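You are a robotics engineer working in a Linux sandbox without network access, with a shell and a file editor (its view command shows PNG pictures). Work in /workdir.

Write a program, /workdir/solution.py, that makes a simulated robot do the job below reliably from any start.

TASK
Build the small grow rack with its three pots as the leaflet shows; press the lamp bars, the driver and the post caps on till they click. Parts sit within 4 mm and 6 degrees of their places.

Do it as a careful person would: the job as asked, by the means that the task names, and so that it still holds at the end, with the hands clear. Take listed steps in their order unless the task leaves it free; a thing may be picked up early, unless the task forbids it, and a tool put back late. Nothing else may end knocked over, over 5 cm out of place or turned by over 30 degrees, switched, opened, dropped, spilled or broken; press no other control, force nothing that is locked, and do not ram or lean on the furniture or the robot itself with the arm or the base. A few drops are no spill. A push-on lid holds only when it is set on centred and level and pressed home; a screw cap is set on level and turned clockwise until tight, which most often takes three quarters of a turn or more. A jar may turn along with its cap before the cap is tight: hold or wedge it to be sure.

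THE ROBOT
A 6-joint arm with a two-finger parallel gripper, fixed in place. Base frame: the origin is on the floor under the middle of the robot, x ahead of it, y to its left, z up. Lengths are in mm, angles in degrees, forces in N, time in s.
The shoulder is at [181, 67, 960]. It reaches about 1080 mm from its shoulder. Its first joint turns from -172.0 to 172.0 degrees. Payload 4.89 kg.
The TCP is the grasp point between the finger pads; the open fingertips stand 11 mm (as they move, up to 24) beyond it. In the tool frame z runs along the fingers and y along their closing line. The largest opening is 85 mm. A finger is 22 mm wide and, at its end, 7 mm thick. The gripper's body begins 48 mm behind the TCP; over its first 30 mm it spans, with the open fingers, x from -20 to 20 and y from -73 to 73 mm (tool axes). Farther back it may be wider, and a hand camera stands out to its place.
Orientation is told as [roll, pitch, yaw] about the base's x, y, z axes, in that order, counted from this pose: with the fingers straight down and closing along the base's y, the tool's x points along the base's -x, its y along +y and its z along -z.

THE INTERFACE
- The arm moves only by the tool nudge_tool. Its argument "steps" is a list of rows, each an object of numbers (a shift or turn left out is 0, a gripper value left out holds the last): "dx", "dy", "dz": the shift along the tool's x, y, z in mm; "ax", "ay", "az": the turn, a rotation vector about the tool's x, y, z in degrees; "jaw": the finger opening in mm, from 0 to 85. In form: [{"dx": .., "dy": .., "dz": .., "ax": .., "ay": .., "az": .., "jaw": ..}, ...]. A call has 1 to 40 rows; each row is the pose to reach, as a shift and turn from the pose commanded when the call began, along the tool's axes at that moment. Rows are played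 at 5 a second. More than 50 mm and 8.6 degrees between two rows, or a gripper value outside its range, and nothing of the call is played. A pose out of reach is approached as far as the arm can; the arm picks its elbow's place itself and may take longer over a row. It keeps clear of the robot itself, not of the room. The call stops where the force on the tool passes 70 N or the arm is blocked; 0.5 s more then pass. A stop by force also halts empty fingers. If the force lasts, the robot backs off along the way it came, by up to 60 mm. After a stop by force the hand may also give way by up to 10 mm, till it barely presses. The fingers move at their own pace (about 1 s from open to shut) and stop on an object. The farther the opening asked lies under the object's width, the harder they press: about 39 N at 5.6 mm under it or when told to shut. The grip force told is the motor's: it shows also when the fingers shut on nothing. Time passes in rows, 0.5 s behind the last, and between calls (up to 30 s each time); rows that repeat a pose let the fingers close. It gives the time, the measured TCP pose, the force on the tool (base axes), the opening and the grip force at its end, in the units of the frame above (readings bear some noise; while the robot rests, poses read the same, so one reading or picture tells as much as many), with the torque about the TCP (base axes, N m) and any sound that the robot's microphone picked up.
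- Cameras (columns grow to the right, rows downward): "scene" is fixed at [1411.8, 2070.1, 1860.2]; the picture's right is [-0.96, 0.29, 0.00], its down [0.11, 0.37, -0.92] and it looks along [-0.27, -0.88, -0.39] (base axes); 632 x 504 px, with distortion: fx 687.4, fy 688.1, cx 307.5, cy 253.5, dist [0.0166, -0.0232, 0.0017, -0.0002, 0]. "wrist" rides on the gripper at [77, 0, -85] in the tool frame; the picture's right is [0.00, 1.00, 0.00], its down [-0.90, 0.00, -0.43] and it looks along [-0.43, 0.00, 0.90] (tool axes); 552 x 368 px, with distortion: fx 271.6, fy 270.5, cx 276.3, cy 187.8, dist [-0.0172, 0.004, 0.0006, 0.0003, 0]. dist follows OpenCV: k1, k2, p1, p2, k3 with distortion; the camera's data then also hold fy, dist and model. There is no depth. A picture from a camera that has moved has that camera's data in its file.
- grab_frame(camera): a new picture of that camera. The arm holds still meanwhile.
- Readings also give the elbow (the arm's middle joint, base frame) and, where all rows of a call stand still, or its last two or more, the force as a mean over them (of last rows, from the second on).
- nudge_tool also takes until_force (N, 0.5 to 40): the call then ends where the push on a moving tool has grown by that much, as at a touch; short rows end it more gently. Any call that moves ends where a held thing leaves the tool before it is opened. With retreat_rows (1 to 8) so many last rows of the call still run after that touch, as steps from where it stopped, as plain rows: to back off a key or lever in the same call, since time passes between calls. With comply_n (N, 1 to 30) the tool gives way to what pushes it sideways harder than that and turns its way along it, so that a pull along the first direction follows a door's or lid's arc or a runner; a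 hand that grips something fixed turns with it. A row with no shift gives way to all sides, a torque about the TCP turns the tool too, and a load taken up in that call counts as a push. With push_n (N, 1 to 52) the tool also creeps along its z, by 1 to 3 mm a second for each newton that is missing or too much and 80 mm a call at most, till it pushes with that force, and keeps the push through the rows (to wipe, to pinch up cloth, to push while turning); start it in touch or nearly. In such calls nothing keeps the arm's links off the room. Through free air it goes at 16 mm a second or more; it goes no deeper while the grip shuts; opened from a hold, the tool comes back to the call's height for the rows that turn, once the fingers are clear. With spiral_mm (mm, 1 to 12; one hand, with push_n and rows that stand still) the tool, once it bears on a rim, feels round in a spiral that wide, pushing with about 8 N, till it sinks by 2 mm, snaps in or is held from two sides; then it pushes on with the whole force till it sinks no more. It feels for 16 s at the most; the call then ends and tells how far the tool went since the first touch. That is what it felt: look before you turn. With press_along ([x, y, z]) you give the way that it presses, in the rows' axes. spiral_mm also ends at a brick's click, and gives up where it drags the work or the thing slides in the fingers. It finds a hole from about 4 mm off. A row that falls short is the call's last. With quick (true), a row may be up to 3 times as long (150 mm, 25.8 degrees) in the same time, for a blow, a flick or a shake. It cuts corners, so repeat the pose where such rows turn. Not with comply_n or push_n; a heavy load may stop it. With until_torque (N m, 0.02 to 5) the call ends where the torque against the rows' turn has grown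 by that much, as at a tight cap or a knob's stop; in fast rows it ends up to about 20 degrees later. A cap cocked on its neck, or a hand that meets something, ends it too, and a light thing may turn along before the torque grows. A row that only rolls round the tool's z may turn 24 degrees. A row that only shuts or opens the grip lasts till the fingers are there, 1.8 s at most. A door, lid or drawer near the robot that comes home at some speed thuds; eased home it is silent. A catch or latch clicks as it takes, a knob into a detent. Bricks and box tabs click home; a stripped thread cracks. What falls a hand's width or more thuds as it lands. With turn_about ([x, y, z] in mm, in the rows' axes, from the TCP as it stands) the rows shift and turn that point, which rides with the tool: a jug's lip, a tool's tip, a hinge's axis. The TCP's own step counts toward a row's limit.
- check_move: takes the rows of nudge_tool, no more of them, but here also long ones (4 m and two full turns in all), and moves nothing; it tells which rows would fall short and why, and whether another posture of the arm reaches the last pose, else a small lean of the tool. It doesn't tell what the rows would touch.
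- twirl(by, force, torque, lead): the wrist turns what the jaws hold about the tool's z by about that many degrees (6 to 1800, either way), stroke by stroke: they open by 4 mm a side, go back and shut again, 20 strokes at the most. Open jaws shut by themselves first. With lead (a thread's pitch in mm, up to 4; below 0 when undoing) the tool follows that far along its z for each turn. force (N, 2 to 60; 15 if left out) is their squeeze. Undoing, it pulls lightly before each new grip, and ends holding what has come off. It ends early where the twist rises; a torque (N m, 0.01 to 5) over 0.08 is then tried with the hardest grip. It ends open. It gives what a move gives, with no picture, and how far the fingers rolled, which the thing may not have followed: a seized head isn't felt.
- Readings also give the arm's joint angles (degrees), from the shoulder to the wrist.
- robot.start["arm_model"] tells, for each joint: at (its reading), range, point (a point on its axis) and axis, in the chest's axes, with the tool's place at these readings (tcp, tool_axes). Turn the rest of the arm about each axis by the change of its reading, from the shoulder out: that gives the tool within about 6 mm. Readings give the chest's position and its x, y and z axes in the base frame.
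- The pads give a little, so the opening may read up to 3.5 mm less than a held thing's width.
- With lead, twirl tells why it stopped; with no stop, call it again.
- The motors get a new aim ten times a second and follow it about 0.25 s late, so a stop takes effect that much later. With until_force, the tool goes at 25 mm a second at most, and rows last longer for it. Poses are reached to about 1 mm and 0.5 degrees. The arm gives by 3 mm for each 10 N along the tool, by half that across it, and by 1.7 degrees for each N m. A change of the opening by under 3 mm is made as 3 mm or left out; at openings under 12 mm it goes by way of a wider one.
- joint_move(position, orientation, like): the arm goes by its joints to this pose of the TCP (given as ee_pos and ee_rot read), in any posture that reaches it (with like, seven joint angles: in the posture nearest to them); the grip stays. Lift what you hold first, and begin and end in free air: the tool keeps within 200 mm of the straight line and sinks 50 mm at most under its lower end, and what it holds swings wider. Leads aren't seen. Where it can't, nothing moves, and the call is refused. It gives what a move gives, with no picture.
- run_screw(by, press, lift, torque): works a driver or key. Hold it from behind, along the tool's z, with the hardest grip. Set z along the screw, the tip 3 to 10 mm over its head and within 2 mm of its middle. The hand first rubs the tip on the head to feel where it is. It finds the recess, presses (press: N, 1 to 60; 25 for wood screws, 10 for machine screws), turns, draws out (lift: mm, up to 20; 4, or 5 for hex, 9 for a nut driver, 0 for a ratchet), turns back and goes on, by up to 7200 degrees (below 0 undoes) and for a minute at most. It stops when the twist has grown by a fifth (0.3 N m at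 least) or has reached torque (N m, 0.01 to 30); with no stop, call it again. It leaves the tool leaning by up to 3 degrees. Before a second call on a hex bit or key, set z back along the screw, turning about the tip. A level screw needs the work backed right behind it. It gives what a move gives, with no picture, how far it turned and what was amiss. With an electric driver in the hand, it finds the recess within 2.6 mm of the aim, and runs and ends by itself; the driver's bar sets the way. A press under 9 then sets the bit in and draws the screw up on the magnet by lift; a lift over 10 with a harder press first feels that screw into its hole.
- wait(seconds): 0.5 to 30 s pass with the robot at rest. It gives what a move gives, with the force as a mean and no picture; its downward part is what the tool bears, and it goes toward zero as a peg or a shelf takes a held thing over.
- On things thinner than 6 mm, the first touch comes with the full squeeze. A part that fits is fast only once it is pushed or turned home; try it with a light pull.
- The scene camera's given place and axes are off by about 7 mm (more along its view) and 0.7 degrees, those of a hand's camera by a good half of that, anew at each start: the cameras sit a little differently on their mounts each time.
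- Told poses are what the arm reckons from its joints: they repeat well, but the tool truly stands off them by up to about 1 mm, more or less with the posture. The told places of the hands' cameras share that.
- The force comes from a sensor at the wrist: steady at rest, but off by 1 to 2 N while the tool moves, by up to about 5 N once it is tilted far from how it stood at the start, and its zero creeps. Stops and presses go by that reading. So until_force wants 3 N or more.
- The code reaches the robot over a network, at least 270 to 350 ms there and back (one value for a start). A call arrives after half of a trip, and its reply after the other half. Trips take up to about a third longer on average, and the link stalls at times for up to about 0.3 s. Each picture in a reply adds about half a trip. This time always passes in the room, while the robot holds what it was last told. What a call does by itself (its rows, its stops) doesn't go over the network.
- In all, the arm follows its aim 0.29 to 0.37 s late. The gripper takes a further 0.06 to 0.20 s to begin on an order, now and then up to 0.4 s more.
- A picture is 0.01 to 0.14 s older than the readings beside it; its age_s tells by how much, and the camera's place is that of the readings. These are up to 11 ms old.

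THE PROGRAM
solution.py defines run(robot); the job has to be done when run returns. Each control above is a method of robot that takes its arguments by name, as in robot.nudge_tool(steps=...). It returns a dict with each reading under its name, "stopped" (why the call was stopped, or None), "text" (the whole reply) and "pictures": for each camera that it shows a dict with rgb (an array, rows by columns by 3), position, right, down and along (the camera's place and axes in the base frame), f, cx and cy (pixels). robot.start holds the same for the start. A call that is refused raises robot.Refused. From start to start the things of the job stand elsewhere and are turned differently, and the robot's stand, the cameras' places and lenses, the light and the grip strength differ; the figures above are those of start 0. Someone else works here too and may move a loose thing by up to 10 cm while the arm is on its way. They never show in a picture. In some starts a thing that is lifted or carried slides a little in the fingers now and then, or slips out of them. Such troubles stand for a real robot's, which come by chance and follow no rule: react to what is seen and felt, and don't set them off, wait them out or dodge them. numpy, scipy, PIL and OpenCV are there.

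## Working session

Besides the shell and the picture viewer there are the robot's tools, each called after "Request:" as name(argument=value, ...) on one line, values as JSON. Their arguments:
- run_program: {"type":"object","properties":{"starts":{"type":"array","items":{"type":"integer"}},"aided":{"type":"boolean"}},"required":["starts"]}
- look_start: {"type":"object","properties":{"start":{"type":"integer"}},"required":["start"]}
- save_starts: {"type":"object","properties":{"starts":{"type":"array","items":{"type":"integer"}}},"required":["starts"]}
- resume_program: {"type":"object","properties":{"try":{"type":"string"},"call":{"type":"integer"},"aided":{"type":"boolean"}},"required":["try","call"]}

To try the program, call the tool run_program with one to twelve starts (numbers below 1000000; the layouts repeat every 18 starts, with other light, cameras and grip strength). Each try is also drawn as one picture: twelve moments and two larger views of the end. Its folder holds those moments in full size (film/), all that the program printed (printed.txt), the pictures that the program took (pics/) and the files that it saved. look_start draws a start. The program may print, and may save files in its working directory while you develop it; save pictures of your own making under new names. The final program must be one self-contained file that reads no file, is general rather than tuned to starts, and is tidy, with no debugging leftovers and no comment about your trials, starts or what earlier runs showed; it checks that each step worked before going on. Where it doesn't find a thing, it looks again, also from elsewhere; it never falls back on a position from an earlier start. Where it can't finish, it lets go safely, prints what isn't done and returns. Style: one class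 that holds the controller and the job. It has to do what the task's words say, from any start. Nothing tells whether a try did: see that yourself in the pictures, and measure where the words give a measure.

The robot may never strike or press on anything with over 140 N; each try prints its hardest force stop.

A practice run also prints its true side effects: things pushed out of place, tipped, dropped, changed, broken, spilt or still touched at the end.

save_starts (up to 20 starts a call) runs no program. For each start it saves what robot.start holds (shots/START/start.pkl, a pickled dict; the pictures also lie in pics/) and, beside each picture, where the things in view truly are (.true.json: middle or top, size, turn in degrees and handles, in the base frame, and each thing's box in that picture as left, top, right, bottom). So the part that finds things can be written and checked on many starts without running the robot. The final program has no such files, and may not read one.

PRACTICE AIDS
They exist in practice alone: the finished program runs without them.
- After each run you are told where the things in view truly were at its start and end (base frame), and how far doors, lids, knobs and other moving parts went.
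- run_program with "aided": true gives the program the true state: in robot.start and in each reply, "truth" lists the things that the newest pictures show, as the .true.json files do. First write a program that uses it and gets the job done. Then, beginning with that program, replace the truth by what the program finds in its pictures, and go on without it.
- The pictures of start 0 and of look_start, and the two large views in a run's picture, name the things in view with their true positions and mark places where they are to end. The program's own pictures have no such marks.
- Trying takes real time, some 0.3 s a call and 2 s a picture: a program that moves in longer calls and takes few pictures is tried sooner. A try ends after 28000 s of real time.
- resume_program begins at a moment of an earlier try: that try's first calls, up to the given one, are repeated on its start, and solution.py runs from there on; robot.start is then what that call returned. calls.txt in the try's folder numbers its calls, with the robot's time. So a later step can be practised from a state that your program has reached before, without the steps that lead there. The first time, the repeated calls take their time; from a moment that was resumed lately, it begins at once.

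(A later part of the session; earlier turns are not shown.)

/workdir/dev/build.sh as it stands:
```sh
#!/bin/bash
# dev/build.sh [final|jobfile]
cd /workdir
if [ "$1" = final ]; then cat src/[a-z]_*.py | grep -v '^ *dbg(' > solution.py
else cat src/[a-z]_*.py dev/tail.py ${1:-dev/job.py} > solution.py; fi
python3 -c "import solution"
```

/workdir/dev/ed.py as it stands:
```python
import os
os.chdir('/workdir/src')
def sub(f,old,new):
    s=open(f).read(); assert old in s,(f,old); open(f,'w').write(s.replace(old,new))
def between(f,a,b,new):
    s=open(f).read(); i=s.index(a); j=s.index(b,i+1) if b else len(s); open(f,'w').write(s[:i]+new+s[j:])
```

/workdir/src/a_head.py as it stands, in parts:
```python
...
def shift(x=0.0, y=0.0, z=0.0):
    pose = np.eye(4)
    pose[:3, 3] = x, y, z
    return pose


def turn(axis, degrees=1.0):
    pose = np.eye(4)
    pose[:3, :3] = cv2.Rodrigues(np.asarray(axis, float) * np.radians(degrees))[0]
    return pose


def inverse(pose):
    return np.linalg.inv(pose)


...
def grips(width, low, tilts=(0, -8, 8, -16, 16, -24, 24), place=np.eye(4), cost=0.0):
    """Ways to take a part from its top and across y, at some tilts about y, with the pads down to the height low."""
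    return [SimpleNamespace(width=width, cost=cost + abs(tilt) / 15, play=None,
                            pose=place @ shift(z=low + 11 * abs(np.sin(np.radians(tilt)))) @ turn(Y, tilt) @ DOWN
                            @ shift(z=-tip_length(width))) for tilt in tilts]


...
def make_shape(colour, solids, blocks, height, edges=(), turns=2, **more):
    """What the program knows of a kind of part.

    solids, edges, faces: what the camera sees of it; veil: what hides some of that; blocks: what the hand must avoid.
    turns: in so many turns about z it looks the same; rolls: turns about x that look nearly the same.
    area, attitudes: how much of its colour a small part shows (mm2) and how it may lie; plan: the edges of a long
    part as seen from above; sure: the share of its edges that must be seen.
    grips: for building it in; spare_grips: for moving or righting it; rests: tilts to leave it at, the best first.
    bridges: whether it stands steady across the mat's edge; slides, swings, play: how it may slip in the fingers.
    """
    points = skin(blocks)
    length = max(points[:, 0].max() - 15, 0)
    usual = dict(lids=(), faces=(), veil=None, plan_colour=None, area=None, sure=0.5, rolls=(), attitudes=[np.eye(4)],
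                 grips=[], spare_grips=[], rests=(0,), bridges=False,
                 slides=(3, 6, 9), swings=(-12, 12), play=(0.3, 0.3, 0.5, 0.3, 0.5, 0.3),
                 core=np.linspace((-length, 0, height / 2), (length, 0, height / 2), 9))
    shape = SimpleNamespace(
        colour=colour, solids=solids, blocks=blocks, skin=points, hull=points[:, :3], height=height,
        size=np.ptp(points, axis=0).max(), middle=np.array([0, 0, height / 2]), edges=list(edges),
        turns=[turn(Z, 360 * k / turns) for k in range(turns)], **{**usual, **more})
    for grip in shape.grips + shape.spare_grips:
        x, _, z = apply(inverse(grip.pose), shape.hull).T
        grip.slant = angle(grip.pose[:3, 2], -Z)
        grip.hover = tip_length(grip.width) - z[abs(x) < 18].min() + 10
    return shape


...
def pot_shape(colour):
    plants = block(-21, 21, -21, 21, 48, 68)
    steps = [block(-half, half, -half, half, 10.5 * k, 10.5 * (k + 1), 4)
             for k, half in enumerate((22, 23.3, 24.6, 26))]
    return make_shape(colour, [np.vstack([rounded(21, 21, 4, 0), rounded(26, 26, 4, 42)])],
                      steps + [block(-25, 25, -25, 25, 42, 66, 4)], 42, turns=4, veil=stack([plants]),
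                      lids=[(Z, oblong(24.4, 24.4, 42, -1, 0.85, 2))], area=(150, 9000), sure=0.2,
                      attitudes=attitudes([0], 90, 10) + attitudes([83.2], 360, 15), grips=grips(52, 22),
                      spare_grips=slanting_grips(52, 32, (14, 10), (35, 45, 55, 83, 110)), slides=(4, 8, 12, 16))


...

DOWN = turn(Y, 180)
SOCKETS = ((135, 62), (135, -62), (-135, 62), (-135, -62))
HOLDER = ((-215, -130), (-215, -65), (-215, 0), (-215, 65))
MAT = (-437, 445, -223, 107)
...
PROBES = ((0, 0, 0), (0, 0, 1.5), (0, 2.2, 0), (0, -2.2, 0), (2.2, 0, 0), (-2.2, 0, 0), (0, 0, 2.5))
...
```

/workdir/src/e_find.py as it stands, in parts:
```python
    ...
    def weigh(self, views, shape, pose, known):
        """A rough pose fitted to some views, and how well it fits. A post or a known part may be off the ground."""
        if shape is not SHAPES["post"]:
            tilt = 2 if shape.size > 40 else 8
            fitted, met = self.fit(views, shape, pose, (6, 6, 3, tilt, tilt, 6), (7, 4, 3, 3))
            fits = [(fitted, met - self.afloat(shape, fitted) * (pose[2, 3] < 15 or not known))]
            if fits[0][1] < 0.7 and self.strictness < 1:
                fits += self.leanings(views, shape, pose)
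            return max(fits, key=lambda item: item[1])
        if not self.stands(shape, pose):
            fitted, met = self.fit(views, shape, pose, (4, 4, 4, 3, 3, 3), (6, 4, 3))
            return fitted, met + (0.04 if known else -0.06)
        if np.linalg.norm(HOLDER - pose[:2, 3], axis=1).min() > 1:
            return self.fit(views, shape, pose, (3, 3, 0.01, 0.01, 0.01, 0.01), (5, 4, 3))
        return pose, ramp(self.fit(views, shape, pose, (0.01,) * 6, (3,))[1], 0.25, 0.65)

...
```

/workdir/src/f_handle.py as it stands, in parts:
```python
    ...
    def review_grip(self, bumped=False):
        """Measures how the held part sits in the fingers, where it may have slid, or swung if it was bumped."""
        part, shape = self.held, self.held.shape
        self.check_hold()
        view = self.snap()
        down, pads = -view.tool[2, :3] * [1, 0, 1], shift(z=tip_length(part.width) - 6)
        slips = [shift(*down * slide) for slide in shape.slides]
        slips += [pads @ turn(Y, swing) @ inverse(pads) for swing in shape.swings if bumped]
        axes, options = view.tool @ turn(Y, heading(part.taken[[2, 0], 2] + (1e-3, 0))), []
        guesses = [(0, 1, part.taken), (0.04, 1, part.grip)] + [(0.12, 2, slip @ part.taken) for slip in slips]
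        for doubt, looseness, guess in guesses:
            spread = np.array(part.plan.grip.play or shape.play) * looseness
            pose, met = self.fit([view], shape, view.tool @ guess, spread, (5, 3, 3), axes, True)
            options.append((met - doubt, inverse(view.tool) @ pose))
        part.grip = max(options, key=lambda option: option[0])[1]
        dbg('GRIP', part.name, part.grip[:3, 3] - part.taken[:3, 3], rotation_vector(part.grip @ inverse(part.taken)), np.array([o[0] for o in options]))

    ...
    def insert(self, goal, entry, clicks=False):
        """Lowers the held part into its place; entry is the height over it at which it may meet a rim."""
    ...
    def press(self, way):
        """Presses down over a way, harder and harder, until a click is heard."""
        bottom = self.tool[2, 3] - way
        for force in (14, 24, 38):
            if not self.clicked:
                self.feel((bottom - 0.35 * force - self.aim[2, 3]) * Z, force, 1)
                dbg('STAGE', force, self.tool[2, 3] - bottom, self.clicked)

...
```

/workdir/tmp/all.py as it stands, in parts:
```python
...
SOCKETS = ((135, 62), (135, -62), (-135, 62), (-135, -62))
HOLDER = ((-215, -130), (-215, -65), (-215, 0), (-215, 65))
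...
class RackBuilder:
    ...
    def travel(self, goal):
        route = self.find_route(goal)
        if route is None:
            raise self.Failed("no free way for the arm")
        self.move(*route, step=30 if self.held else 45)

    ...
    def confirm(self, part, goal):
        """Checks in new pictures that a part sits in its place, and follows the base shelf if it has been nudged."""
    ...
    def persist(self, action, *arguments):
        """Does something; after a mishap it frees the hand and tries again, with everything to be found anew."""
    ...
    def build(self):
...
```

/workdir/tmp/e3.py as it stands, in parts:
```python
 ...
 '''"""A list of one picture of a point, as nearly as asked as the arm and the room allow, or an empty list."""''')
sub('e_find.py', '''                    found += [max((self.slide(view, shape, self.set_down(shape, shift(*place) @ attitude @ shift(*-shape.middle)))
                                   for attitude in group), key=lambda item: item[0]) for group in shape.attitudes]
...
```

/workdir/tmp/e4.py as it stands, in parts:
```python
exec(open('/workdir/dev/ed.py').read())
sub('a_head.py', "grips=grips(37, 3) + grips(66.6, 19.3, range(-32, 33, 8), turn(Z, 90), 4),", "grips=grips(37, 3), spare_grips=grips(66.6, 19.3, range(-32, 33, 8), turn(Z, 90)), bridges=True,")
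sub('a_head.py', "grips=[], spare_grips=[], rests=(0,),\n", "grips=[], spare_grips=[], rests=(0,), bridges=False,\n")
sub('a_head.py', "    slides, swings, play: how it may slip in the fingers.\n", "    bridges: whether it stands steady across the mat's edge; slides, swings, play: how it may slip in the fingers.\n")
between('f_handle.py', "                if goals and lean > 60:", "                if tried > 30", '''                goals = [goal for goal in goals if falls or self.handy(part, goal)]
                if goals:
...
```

View /workdir/tmp/a.png

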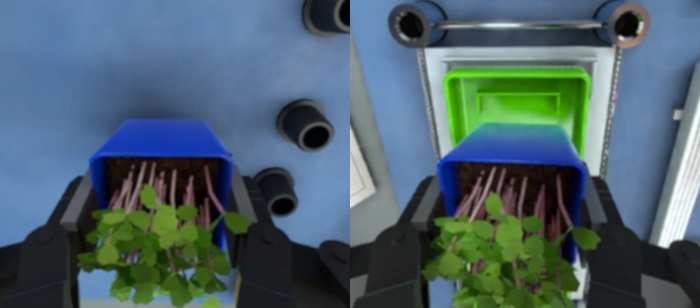

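```bash
cd /workdir; export OMP_NUM_THREADS=1 OPENBLAS_NUM_THREADS=1; cat > tmp/e.py <<'E'
exec(open('/workdir/dev/ed.py').read())
sub('a_head.py','''cost=cost + abs(tilt) / 15, play=None,''','''cost=cost + abs(tilt) / 15, play=None, hover=10,''')
sub('a_head.py','''slides=(3, 6, 9), swings''','''slides=(-6, -3, 3, 6, 9), swings''')
s=open('a_head.py').read(); s=s.replace('slides=(4, 8, 12, 16))','slides=DEEP_SLIDES)'); s=s.replace('DOWN = turn(Y, 180)\n','DOWN = turn(Y, 180)\nDEEP_SLIDES = (-6, -3, 4, 8, 12, 16)\n'); open('a_head.py','w').write(s)
sub('f_handle.py','''        part.grip = max(options, key=lambda option: option[0])[1]
''','''        part.grip = max([(0.25, part.grip), *options], key=lambda option: option[0])[1]
''')
E
python3 tmp/e.py; cat > dev/job_faults.py <<'E'
def job(b, rec):
    mode = MODES[int(np.argmin([abs(rec.start['ee_pos'][0] - x) + 0 for x in (0,)]))] if 0 else None
    b.persist(b.calibrate); cal = b.calibrate; b.calibrate = lambda: None
    x, y = inverse(b.world)[:2, 3]
    mode = min(MODES, key=lambda m: np.hypot(m[0] - x, m[1] - y))[2]; print('mode', mode)
    seen = set(); press, insert, confirm = b.press, b.insert, b.confirm
    def once(tag):
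        new = tag not in seen; seen.add(tag); return new
    if mode == 'press':
        def press2(way):
            if not b.held: press(way)
        def insert2(goal, entry, clicks=False):
            if not clicks:
                if once(b.held.name[-3:]):
                    global PROBES
                    old = PROBES; PROBES = ((4, 3, 0),) + old[1:]
                    try: return insert(goal, entry, clicks)
                    finally: PROBES = old
                return insert(goal, entry, clicks)
            return insert(shift(z=1.5) @ goal, entry, False)
        b.press, b.insert = press2, insert2
    if mode == 'putback':
        def insert2(goal, entry, clicks=False):
            if once(b.held.name[-3:]):
                b.travel(shift(z=entry + 25) @ goal @ inverse(b.held.grip)); raise b.Failed('fault ' + b.held.name)
            return insert(goal, entry, clicks)
        b.insert = insert2
    if mode == 'confirm':
        def confirm2(part, goal):
            confirm(part, goal)
            if once(part.name[-3:]): raise b.Failed('fault ' + part.name)
        def insert2(goal, entry, clicks=False):
            if clicks and b.held.name[-3:] not in seen: return insert(shift(z=1.5) @ goal, entry, False)
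            return insert(goal, entry, clicks)
        b.confirm, b.insert = confirm2, insert2
    b.build()
MODES = ((686, -163, 'press'), (756, -375, 'putback'), (650, -339, 'confirm'))
E
dev/build.sh dev/job_faults.py
```

```text
(no output)
```

Request:
run_program(starts=[12,4,13])

```text
start 12: the program ran to its end; ended at 1697 s after 667 calls; force stops 0; side effects: none; picture: runs/047_start12/film.png
truly, at the start (base frame, mm): drip tray middle [382.0, -403.0, 758.0], turned -45.0 degrees; kale pot middle [535.0, -421.0, 780.0], turned 88.0 degrees; shiso pot middle [358.0, -222.0, 780.0], turned -46.0 degrees; radish pot middle [453.0, -332.0, 780.0], turned -132.0 degrees; chrome post middle [746.0, 81.0, 835.0], turned -135.0 degrees; tapered collar middle [390.0, -168.0, 758.0], turned 124.0 degrees; chrome post middle [792.0, 35.0, 835.0], turned -135.0 degrees; tapered collar middle [454.0, -225.0, 758.0], turned -135.0 degrees; chrome post middle [838.0, -11.0, 835.0], turned -135.0 degrees; tapered collar middle [496.0, -267.0, 758.0], turned -135.0 degrees; chrome post middle [884.0, -57.0, 835.0], turned -135.0 degrees; tapered collar middle [539.0, -322.0, 758.0], turned -64.0 degrees; lamp frame middle [906.0, 187.0, 760.0], turned 157.0 degrees; lamp bar middle [594.0, -71.0, 763.0], turned -135.0 degrees; lamp bar middle [555.0, -32.0, 763.0], turned -135.0 degrees; clip-on driver middle [587.0, -361.0, 762.0], turned -45.0 degrees
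truly, at the end (base frame, mm): drip tray middle [685.0, -164.0, 782.0], turned 45.0 degrees; kale pot middle [736.0, -111.0, 808.0], turned 135.0 degrees; shiso pot middle [685.0, -164.0, 808.0], turned -135.0 degrees; radish pot middle [633.0, -216.0, 808.0], turned 135.0 degrees; chrome post middle [738.0, -24.0, 841.0], turned -135.0 degrees; tapered collar middle [738.0, -24.0, 901.0], turned 127.0 degrees; chrome post middle [547.0, -214.0, 841.0], turned -135.0 degrees; chrome post middle [825.0, -111.0, 841.0], turned -135.0 degrees; tapered collar middle [547.0, -214.0, 901.0], turned -119.0 degrees; chrome post middle [634.0, -302.0, 841.0], turned -135.0 degrees; lamp frame middle [686.0, -162.0, 906.0], turned 45.0 degrees; lamp bar middle [711.0, -188.0, 920.0], turned -135.0 degrees; lamp bar middle [660.0, -137.0, 920.0], turned 45.0 degrees; clip-on driver middle [686.0, -162.0, 926.0], turned -135.0 degrees; post cap middle [634.0, -302.0, 926.0], turned -167.0 degrees; post cap middle [825.0, -111.0, 926.0], turned -50.0 degrees
mode press
Trying again: the tray doesn't sit in its place.
Trying again: the kale pot isn't where it was seen.
Trying again: the kale pot doesn't sit in its place.
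The rack is built.

start 4: the program ran to its end; ended at 2007 s after 795 calls; force stops 0; side effects: none; picture: runs/047_start4/film.png
truly, at the start (base frame, mm): drip tray middle [464.0, -673.0, 758.0], turned 105.0 degrees; kale pot middle [587.0, -608.0, 780.0], turned -138.0 degrees; shiso pot middle [436.0, -470.0, 780.0], turned 40.0 degrees; radish pot middle [538.0, -547.0, 780.0], turned 106.0 degrees; chrome post middle [817.0, -131.0, 835.0], turned -135.0 degrees; tapered collar middle [482.0, -395.0, 758.0], turned -135.0 degrees; chrome post middle [863.0, -177.0, 835.0], turned -135.0 degrees; tapered collar middle [538.0, -433.0, 758.0], turned 55.0 degrees; chrome post middle [909.0, -223.0, 835.0], turned -135.0 degrees; tapered collar middle [567.0, -479.0, 758.0], turned -135.0 degrees; chrome post middle [955.0, -269.0, 835.0], turned -135.0 degrees; tapered collar middle [610.0, -522.0, 758.0], turned -135.0 degrees; lamp frame middle [1022.0, -22.0, 760.0], turned 134.0 degrees; lamp bar middle [665.0, -283.0, 763.0], turned -135.0 degrees; lamp bar middle [626.0, -244.0, 763.0], turned -135.0 degrees; clip-on driver middle [658.0, -573.0, 762.0], turned -45.0 degrees
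truly, at the end (base frame, mm): drip tray middle [758.0, -374.0, 782.0], turned -135.0 degrees; kale pot middle [810.0, -322.0, 808.0], turned -135.0 degrees; shiso pot middle [758.0, -373.0, 808.0], turned -45.0 degrees; radish pot middle [706.0, -425.0, 808.0], turned 45.0 degrees; chrome post middle [809.0, -235.0, 841.0], turned -135.0 degrees; tapered collar middle [809.0, -235.0, 901.0], turned -135.0 degrees; chrome post middle [617.0, -426.0, 841.0], turned -136.0 degrees; chrome post middle [896.0, -323.0, 841.0], turned -135.0 degrees; tapered collar middle [617.0, -426.0, 901.0], turned -118.0 degrees; chrome post middle [705.0, -514.0, 841.0], turned -135.0 degrees; lamp frame middle [756.0, -374.0, 906.0], turned 45.0 degrees; lamp bar middle [781.0, -400.0, 920.0], turned 45.0 degrees; lamp bar middle [731.0, -349.0, 920.0], turned -135.0 degrees; clip-on driver middle [756.0, -374.0, 926.0], turned -135.0 degrees; post cap middle [705.0, -514.0, 926.0], turned -112.0 degrees; post cap middle [896.0, -323.0, 926.0], turned 94.0 degrees
mode putback
Trying again: fault tray.
Trying again: fault kale pot.
Trying again: fault post.
Trying again: fault collar.
Trying again: fault frame.
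Trying again: fault bar.
Trying again: fault driver.
Trying again: fault cap.
The rack is built.

start 13: the program ran to its end; ended at 1528 s after 575 calls; force stops 1, the hardest at 75 N; side effects: none; picture: runs/047_start13/film.png
truly, at the start (base frame, mm): drip tray middle [346.0, -580.0, 758.0], turned -45.0 degrees; kale pot middle [481.0, -573.0, 780.0], turned -138.0 degrees; shiso pot middle [354.0, -445.0, 780.0], turned -135.0 degrees; radish pot middle [417.0, -509.0, 780.0], turned -132.0 degrees; chrome post middle [711.0, -95.0, 835.0], turned -135.0 degrees; tapered collar middle [365.0, -342.0, 758.0], turned -124.0 degrees; chrome post middle [757.0, -141.0, 835.0], turned -135.0 degrees; tapered collar middle [465.0, -370.0, 758.0], turned -34.0 degrees; chrome post middle [803.0, -187.0, 835.0], turned -135.0 degrees; tapered collar middle [461.0, -444.0, 758.0], turned -135.0 degrees; chrome post middle [849.0, -233.0, 835.0], turned -135.0 degrees; tapered collar middle [503.0, -486.0, 758.0], turned -135.0 degrees; lamp frame middle [909.0, -52.0, 760.0], turned 148.0 degrees; lamp bar middle [559.0, -247.0, 763.0], turned -135.0 degrees; lamp bar middle [520.0, -209.0, 763.0], turned -135.0 degrees; clip-on driver middle [552.0, -537.0, 762.0], turned -45.0 degrees
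truly, at the end (base frame, mm): drip tray middle [583.0, -470.0, 782.0], turned 4.0 degrees; kale pot middle [654.0, -466.0, 808.0], turned -176.0 degrees; shiso pot middle [588.0, -468.0, 806.0], turned 106.0 degrees; radish pot middle [512.0, -475.0, 808.0], turned 94.0 degrees; chrome post middle [711.0, -96.0, 835.0], turned -135.0 degrees; tapered collar middle [365.0, -342.0, 758.0], turned -124.0 degrees; chrome post middle [757.0, -141.0, 835.0], turned -135.0 degrees; tapered collar middle [465.0, -370.0, 758.0], turned -34.0 degrees; chrome post middle [872.0, -255.0, 775.0], turned -121.0 degrees; tapered collar middle [433.0, -452.0, 758.0], turned -141.0 degrees; chrome post middle [453.0, -542.0, 841.0], turned 179.0 degrees; tapered collar middle [437.0, -508.0, 758.0], turned -158.0 degrees; lamp frame middle [909.0, -52.0, 760.0], turned 148.0 degrees; lamp bar middle [559.0, -248.0, 763.0], turned -135.0 degrees; lamp bar middle [520.0, -209.0, 763.0], turned -135.0 degrees; clip-on driver middle [539.0, -563.0, 762.0], turned -1.0 degrees
mode confirm
Trying again: fault tray.
Trying again: fault kale pot.
Trying again: fault post.
Trying again: the post isn't where it was seen.
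Trying again: the arm fell short of a pose.
Trying again: stopped in row 26: the force on the tool passed its limit at 75 N (the readings are from after the stop).
Trying again: stopped in row 4: the held thing left the tool.
Trying again: the arm fell short of a pose.
Stopped: the fingers missed the post. Not done: post 1, post 2, post 3, post 4, collar 1, collar 2, collar 3, collar 4, frame, bar 1, bar 2, driver, cap 1, cap 2, cap 3, cap 4.
```

```bash
cd /workdir; sed -n '/fault post/,/passed its limit/p' runs/047_start13/log.txt | grep -v "pic$" | grep -v "^candidates" | sed 's/^parts.*cap \[[^]]*\]/parts/' | awk '!/^  #/ || /until|reach|stopped/ || (last ~ /PLAN|GRIP|HOVER/) {print} {last=$0}' | cut -c1-210; grep -h "^CHECK post" runs/0[34]*/log.txt | awk '{print $(NF-6)}' | sort -n | awk '{a[NR]=$1} END{print NR, a[1],a[2],a[3],a[5],a[10],a[int(NR/2)]}'
```

```text
TROUBLE fault post
parts post [-215.0 -130.0 0.0|0.0 0.0 0.0] post [-215.0 -65.0 0.0|0.0 0.0 0.0] post [-215.0 0.0 0.0|0.0 0.0 0.0] post [137.0 56.1 5.5|0.1 0.3 90.0]
===== post [134.5 62.2 6.0|0.0 0.0 0.2]
TROUBLE the post isn't where it was seen
parts post [-215.0 -130.0 0.0|0.0 0.0 0.0] post [-215.0 -65.0 0.0|0.0 0.0 0.0] post [-215.0 0.0 0.0|0.0 0.0 0.0]
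===== post [134.5 62.2 6.0|0.0 0.0 0.2]
INSPECT post [-215.0 0.0 0.0|0.0 0.0 0.0]
PLAN 0.0 [-0.0 0.0 165.1|180.0 0.0 180.0] [-215.0 0.0 0.0|0.0 0.0 90.0] [134.5 62.2 6.0|0.0 -0.0 90.2] 28 28
  #344 t871.1 n2  [-177.8 -25.9 241.6|-0.2 -14.7 144.8] w 28.3 g 0.1 F [-0.2  0.1 -0.6]
  #346 t877.5 n11 {'until_force': 6} [-215.1 -0.1 165.1|-0.1 -0.2 90.0] w 28.3 g 0.1 F [ 1.2 -0.8 -0.6]
GRIP post [0.01 0.06 0.33] [-0.01  0.   -0.  ] [0.87 0.83 0.75 0.56 0.59 0.56 0.51 0.5  0.48 0.43 0.42 0.4 ]
  #350 t888.1 n21  [133.7 62.0 224.1|0.4 0.5 90.2] w 12.4 g 35.3 F [-2.5 -3.1  0. ]
GRIP post [ 0.    0.1  -1.59] [-0.    0.01 -0.  ] [0.61 0.58 0.44 0.39 0.46 0.51 0.44 0.45 0.4  0.5  0.47 0.45]
  #352 t890.5 n4  [134.0 61.4 212.3|0.2 0.2 90.2] w 12.4 g 36.1 F [-3.5 -7.1 16.6]
TROUBLE the arm fell short of a pose
  #355 t900.1 n40 {'until_force': 4} [-214.2 0.7 188.6|-0.2 -0.1 90.1] w 12.4 g 35.6 F [ 1.  -0.6 -0.2] stopped in row 7: FORCE; 
parts post [-215.0 -130.0 0.0|0.0 0.0 0.0] post [-215.0 -65.0 0.0|0.0 0.0 0.0] post [-211.6 -11.7 38.8|-171.2 84.8 -77.6]
===== post [134.5 62.2 6.0|0.0 0.0 0.2]
ORIENT [-213.6 -10.4 38.4|179.5 85.1 -88.4] 0.56 0.06 0.36 [-220.5 163.2 21.4|22.5 83.7 -65.1] 0.61 -0.04 0.41
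ORIENT [-220.0 162.1 26.4|36.9 87.0 -51.0] 0.57 -0.07 0.36 [-213.7 -12.1 31.9|-167.0 88.7 -75.0] 0.57 0.08 0.38
INSPECT post [-213.7 -12.1 31.9|-167.0 88.7 -75.0]
PLAN 5.04 [-19.1 0.0 115.0|-0.0 90.0 0.0] [-213.7 -12.1 31.9|-167.0 88.7 -75.0] [260.0 -127.0 6.0|-0.0 88.7 90.0] 28 28
  #412 t1061.6 n2  [-163.0 79.6 130.5|-0.2 -19.5 -177.4] w 27.5 g 0.0 F [-1.1  0.2 -0.4]
HOVER post [-213.7 -12.1 31.9|-167.0 88.7 -75.0] [-213.1 -11.1 31.9|-167.0 88.7 -74.2] 0.67
  #415 t1068.5 n6 {'until_force': 6} [-217.7 103.2 48.4|-0.2 1.3 92.0] w 27.5 g 0.1 F [ 0.1 -1.  -0.7]
GRIP post [-0.06 -0.01  0.37] [-0.01 -0.2   0.06] [0.66 0.62 0.59 0.57 0.64 0.61 0.6  0.56 0.57 0.62 0.58 0.51]
  #419 t1080.4 n26  [253.6 -4.8 94.1|-0.3 -6.1 91.9] w 12.8 g 35.8 F [-3.9 -1.1  1.1] stops so far: 1, the hardest at 75 N stopped in row 26: the force on the tool passed its limit at 75 N (the readings are fro
310 0.7 0.7 0.71 0.74 0.75 0.82
```

```bash
cd /workdir; export OMP_NUM_THREADS=1 OPENBLAS_NUM_THREADS=1; cat > tmp/e.py <<'E'
exec(open('/workdir/dev/ed.py').read())
sub('e_find.py','''np.linalg.norm(HOLDER - pose[:2, 3], axis=1).min() > 1:''','''np.linalg.norm(HOLDER + SOCKETS - pose[:2, 3], axis=1).min() > 3:''')
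E
python3 tmp/e.py; dev/build.sh dev/job_faults.py
```

```text
(no output)
```

Request:
run_program(starts=[13,15])

```text
start 13: the program ran to its end; ended at 2053 s after 836 calls; force stops 0; side effects: none; picture: runs/048_start13/film.png
truly, at the start (base frame, mm): drip tray middle [346.0, -580.0, 758.0], turned -45.0 degrees; kale pot middle [481.0, -573.0, 780.0], turned -138.0 degrees; shiso pot middle [354.0, -445.0, 780.0], turned -135.0 degrees; radish pot middle [417.0, -509.0, 780.0], turned -132.0 degrees; chrome post middle [711.0, -95.0, 835.0], turned -135.0 degrees; tapered collar middle [365.0, -342.0, 758.0], turned -124.0 degrees; chrome post middle [757.0, -141.0, 835.0], turned -135.0 degrees; tapered collar middle [465.0, -370.0, 758.0], turned -34.0 degrees; chrome post middle [803.0, -187.0, 835.0], turned -135.0 degrees; tapered collar middle [461.0, -444.0, 758.0], turned -135.0 degrees; chrome post middle [849.0, -233.0, 835.0], turned -135.0 degrees; tapered collar middle [503.0, -486.0, 758.0], turned -135.0 degrees; lamp frame middle [909.0, -52.0, 760.0], turned 148.0 degrees; lamp bar middle [559.0, -247.0, 763.0], turned -135.0 degrees; lamp bar middle [520.0, -209.0, 763.0], turned -135.0 degrees; clip-on driver middle [552.0, -537.0, 762.0], turned -45.0 degrees
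truly, at the end (base frame, mm): drip tray middle [650.0, -340.0, 782.0], turned 45.0 degrees; kale pot middle [701.0, -287.0, 808.0], turned -135.0 degrees; shiso pot middle [649.0, -340.0, 808.0], turned -45.0 degrees; radish pot middle [597.0, -391.0, 808.0], turned -45.0 degrees; chrome post middle [702.0, -200.0, 841.0], turned -135.0 degrees; tapered collar middle [702.0, -200.0, 901.0], turned -125.0 degrees; chrome post middle [511.0, -391.0, 841.0], turned -135.0 degrees; tapered collar middle [511.0, -391.0, 901.0], turned -57.0 degrees; chrome post middle [790.0, -288.0, 841.0], turned -135.0 degrees; chrome post middle [599.0, -479.0, 841.0], turned -135.0 degrees; lamp frame middle [651.0, -340.0, 906.0], turned 45.0 degrees; lamp bar middle [676.0, -365.0, 920.0], turned 45.0 degrees; lamp bar middle [625.0, -314.0, 920.0], turned -135.0 degrees; clip-on driver middle [651.0, -340.0, 926.0], turned -135.0 degrees; post cap middle [790.0, -288.0, 926.0], turned 41.0 degrees; post cap middle [511.0, -391.0, 926.0], turned 145.0 degrees
mode confirm
Trying again: fault tray.
Trying again: fault kale pot.
Trying again: fault post.
Trying again: fault collar.
Trying again: fault frame.
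Trying again: fault bar.
Trying again: fault driver.
Trying again: fault cap.
The rack is built.

start 15: the program ran to its end; ended at 2114 s after 861 calls; force stops 0; side effects: none; picture: runs/048_start15/film.png
truly, at the start (base frame, mm): drip tray middle [331.0, -659.0, 757.0], turned -98.0 degrees; kale pot middle [481.0, -573.0, 780.0], turned -138.0 degrees; shiso pot middle [313.0, -383.0, 780.0], turned 61.0 degrees; radish pot middle [417.0, -509.0, 780.0], turned -132.0 degrees; chrome post middle [711.0, -95.0, 835.0], turned -135.0 degrees; tapered collar middle [363.0, -299.0, 756.0], turned -34.0 degrees; chrome post middle [757.0, -141.0, 835.0], turned -135.0 degrees; tapered collar middle [414.0, -359.0, 758.0], turned 79.0 degrees; chrome post middle [803.0, -187.0, 835.0], turned -135.0 degrees; tapered collar middle [370.0, -433.0, 758.0], turned -9.0 degrees; chrome post middle [849.0, -233.0, 835.0], turned -135.0 degrees; tapered collar middle [327.0, -468.0, 758.0], turned 178.0 degrees; lamp frame middle [882.0, -22.0, 760.0], turned 162.0 degrees; lamp bar middle [546.0, -252.0, 763.0], turned 51.0 degrees; lamp bar middle [520.0, -209.0, 763.0], turned -135.0 degrees; clip-on driver middle [483.0, -459.0, 762.0], turned -76.0 degrees
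truly, at the end (base frame, mm): drip tray middle [650.0, -339.0, 782.0], turned -135.0 degrees; kale pot middle [701.0, -287.0, 808.0], turned -135.0 degrees; shiso pot middle [650.0, -341.0, 808.0], turned 135.0 degrees; radish pot middle [599.0, -392.0, 808.0], turned -45.0 degrees; chrome post middle [702.0, -200.0, 841.0], turned -135.0 degrees; chrome post middle [511.0, -391.0, 841.0], turned -134.0 degrees; chrome post middle [790.0, -288.0, 841.0], turned -135.0 degrees; tapered collar middle [511.0, -391.0, 901.0], turned -9.0 degrees; chrome post middle [599.0, -479.0, 841.0], turned -136.0 degrees; tapered collar middle [703.0, -201.0, 901.0], turned 180.0 degrees; lamp frame middle [651.0, -340.0, 906.0], turned -135.0 degrees; lamp bar middle [676.0, -365.0, 920.0], turned -135.0 degrees; lamp bar middle [625.0, -314.0, 920.0], turned -135.0 degrees; clip-on driver middle [651.0, -340.0, 926.0], turned -135.0 degrees; post cap middle [512.0, -391.0, 926.0], turned 117.0 degrees; post cap middle [703.0, -201.0, 926.0], turned 126.0 degrees
mode confirm
Trying again: fault tray.
Trying again: fault kale pot.
Trying again: fault post.
Trying again: fault collar.
Trying again: fault frame.
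Trying again: fault bar.
Trying again: fault driver.
Trying again: fault cap.
The rack is built.
```

```bash
cd /workdir; cat dev/build.sh; wc -l src/*.py; cat src/g_job.py src/z_run.py
```

```text
#!/bin/bash
# dev/build.sh [final|jobfile]
cd /workdir
if [ "$1" = final ]; then cat src/[a-z]_*.py | grep -v '^ *dbg(' > solution.py
else cat src/[a-z]_*.py dev/tail.py ${1:-dev/job.py} > solution.py; fi
python3 -c "import solution"
  463 src/a_head.py
  273 src/b_motion.py
  204 src/c_vision.py
  124 src/d_setup.py
  249 src/e_find.py
  289 src/f_handle.py
  149 src/g_job.py
    4 src/z_run.py
 1755 total
    # ---------------------------------------------------------------- the job

    def relay(self, part):
        """Moves a part to where it is better to take, righting it as far as one grip can. Tells whether it could."""
        plan = self.plan_relay(part)
        if plan:
            self.pick(part, plan)
            self.put_down(plan.end)
            self.let_go(plan.release)
        return bool(plan)

    def shove(self, part):
        """Pushes a bar along its length with the shut fingers until an end stands free. Tells whether it could."""
        shape, obstacles = part.shape, self.obstacles([part])
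        for yaw, y, twist in product((0, 180), (0, 6, -6), (0, 180)):
            frame = shift(*apply(part.pose, shape.middle)) @ turn(Z, heading(part.pose[:3, 0]) + yaw)
            start = frame @ shift(-shape.size / 2 - 18, y, tip_length(0) + 1) @ turn(Z, twist) @ DOWN
            way = 43 * frame[:3, 0]
            pushed = shift(*0.84 * way) @ part.pose
            if (min(self.room(pose, hand_balls(0), obstacles) for pose in (start, shift(*way) @ start)) > 0
                    and self.vacant(shape, pushed, [part]) and self.takes(shape, pushed, shape.spare_grips, obstacles)):
                self.set_jaw(0)
                self.travel(shift(z=30) @ start)
                if self.feel(-30 * Z, 6) or self.feel(way, 6):
                    raise self.Failed(f"the {part.name} can't be pushed along")
                part.pose = pushed
                self.move(shift(*-0.1 * way + 30 * Z) @ self.aim, step=10)
                return True
        return False

    def tidy(self):
        """Moves the small parts that the growing rack would shut in."""
        self.survey()
        for part in self.loose("cap") + self.loose("driver") + self.loose("collar"):
            if part.pose[1, 3] > -110 and abs(part.pose[0, 3]) < 220 and not self.handy(part, part.pose):
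                self.inspect(part)
                if not self.handy(part, part.pose):
                    self.relay(part)

    def free_hand(self):
        """Puts back what the hand still holds, or else sets it down where it is, and draws the fingers away."""
        part = self.held
        if part:
            try:
                self.play([self.aim] * 4)
                self.check_hold()
                if part.name == "post" and part.plan.start[2, 2] > 0.9:
                    self.insert(part.plan.start, 25)
                else:
                    self.put_down(part.plan.start)
            except self.Failed:
                with suppress(self.Failed):
                    if self.reading["width"] > part.width / 2:
                        self.feel(-max(self.aim[2, 3], 1) * Z, 4, 3)
        self.held = None
        self.set_jaw(part.plan.opening if part else max(self.jaw, self.reading["width"] + 6))
        balls, obstacles = hand_balls(self.reading["width"]), self.obstacles(extra=[])
        away = self.aim @ shift(z=-25)
        if self.room(away, balls, obstacles) > np.clip(self.room(self.aim, balls, obstacles) - 1, -30, 9):
            self.move(away, step=10)
        self.move(*self.corners([pose for k, pose in enumerate(self.rise(self.aim, balls, obstacles))
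                                 if k < 3 or pose[2, 3] < 170]), step=25)
        if self.posture(self.aim, 6) is None:
            self.move(shift(0, -150, 330) @ turn(Z, 90) @ DOWN)

    def fetch(self, step, goal):
        """Takes a part for a step, after righting it or bringing it within reach if need be. Gives the plan."""
        if not self.loose(step.name):
            self.phantoms = []
            raise self.Failed(f"no {step.name} is to be seen")
        for part in sorted(self.loose(step.name), key=lambda part: np.linalg.norm(part.pose[:2, 3] - goal[:2, 3])):
            for _ in range(5):
                self.inspect(part)
                takes = self.takes(part.shape, part.pose, part.shape.grips, self.obstacles([part]))
                plan = self.plan(part, takes, [goal], step.entry + 25)
                if plan:
                    self.pick(part, plan)
                    return plan
                if not (self.relay(part) or part.name == "bar" and self.strictness < 0.9 and self.shove(part)):
                    break
        raise self.Failed(f"the {step.name} can't be taken")

    def confirm(self, part, goal):
        """Checks in new pictures that a part sits in its place, and follows the base shelf if it has been nudged."""
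        shape = part.shape
        views = self.look_round(shape, goal)
        base, met = self.fit(views, self.base.shape, self.base.pose, (1, 1, 0.01, 0.01, 0.01, 0.5))
        dbg('BASE', base, met)
        if met > 0.6:
            self.base.pose = base
        spread = (0.6, 0.6, 1, 0.4, 0.4, 0.01) if part.name == "post" else (1.5, 1.5, 0.7, 0.1, 0.1, 2)
        seated, met = self.fit(views, shape, goal, spread)
        other, other_met = self.fit(views, shape, part.pose, (4, 4, 4, 6, 6, 4), (10, 6, 4, 3, 3))
        dbg('CHECK', part.name, goal, seated, met, other, other_met)
        part.pose = other if other_met > met + 0.2 else seated
        if (max(met, other_met) < 0.6 * shape.sure or angle(part.pose[:3, 2], Z) > 5
                or np.linalg.norm(apply(part.pose, shape.middle) - apply(goal, shape.middle)) > 3.5):
            raise self.Failed(f"the {part.name} doesn't sit in its place")

    def build_in(self, step):
        """Does a step of the leaflet and gives the part that it took."""
        self.survey()
        carrier = self.done[step.carrier].pose
        goal = (carrier if carrier[0, 0] > 0 else carrier @ turn(Z, 180)) @ step.place
        dbg('=====', step.name, goal)
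        plan = self.fetch(step, goal)
        part = self.held
        self.insert(plan.end, step.entry, step.clicks)
        self.let_go(plan.release)
        if step.clicks and self.clicked:
            part.pose = plan.end
        else:
            self.confirm(part, plan.end)
            if step.clicks:
                self.press_home(part)
        part.built_in = True
        return part

    def persist(self, action, *arguments):
        """Does something; after a mishap it frees the hand and tries again, with everything to be found anew."""
        for attempt in range(1, ATTEMPTS + 1):
            self.strictness = 1.06 - 0.06 * attempt
            try:
                return action(*arguments)
            except self.Failed as trouble:
                dbg('TROUBLE', trouble)
                with suppress(self.Failed):
                    self.free_hand()
                self.uncharted = UNCHARTED
                if attempt == ATTEMPTS:
                    raise
                print(f"Trying again: {trouble}.")
        return None

    def build(self):
        try:
            self.persist(self.calibrate)
            for label, step in LEAFLET.items():
                if label in ("tray", "post 1", "frame"):
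                    with suppress(self.Failed):
                        self.persist(self.tidy)
                if label == "post 1":
                    self.reference = self.persist(self.look, WATCHING_LOOKS)
                self.done[label] = self.persist(self.build_in, step)
            print("The rack is built.")
        except self.Failed as trouble:
            print(f"Stopped: {trouble}. Not done: {', '.join(label for label in LEAFLET if label not in self.done)}.")
        with suppress(self.Failed):
            self.look_at(100 * Z, 330, 90, 40)


def run(robot):
    RackBuilder(robot).build()
```

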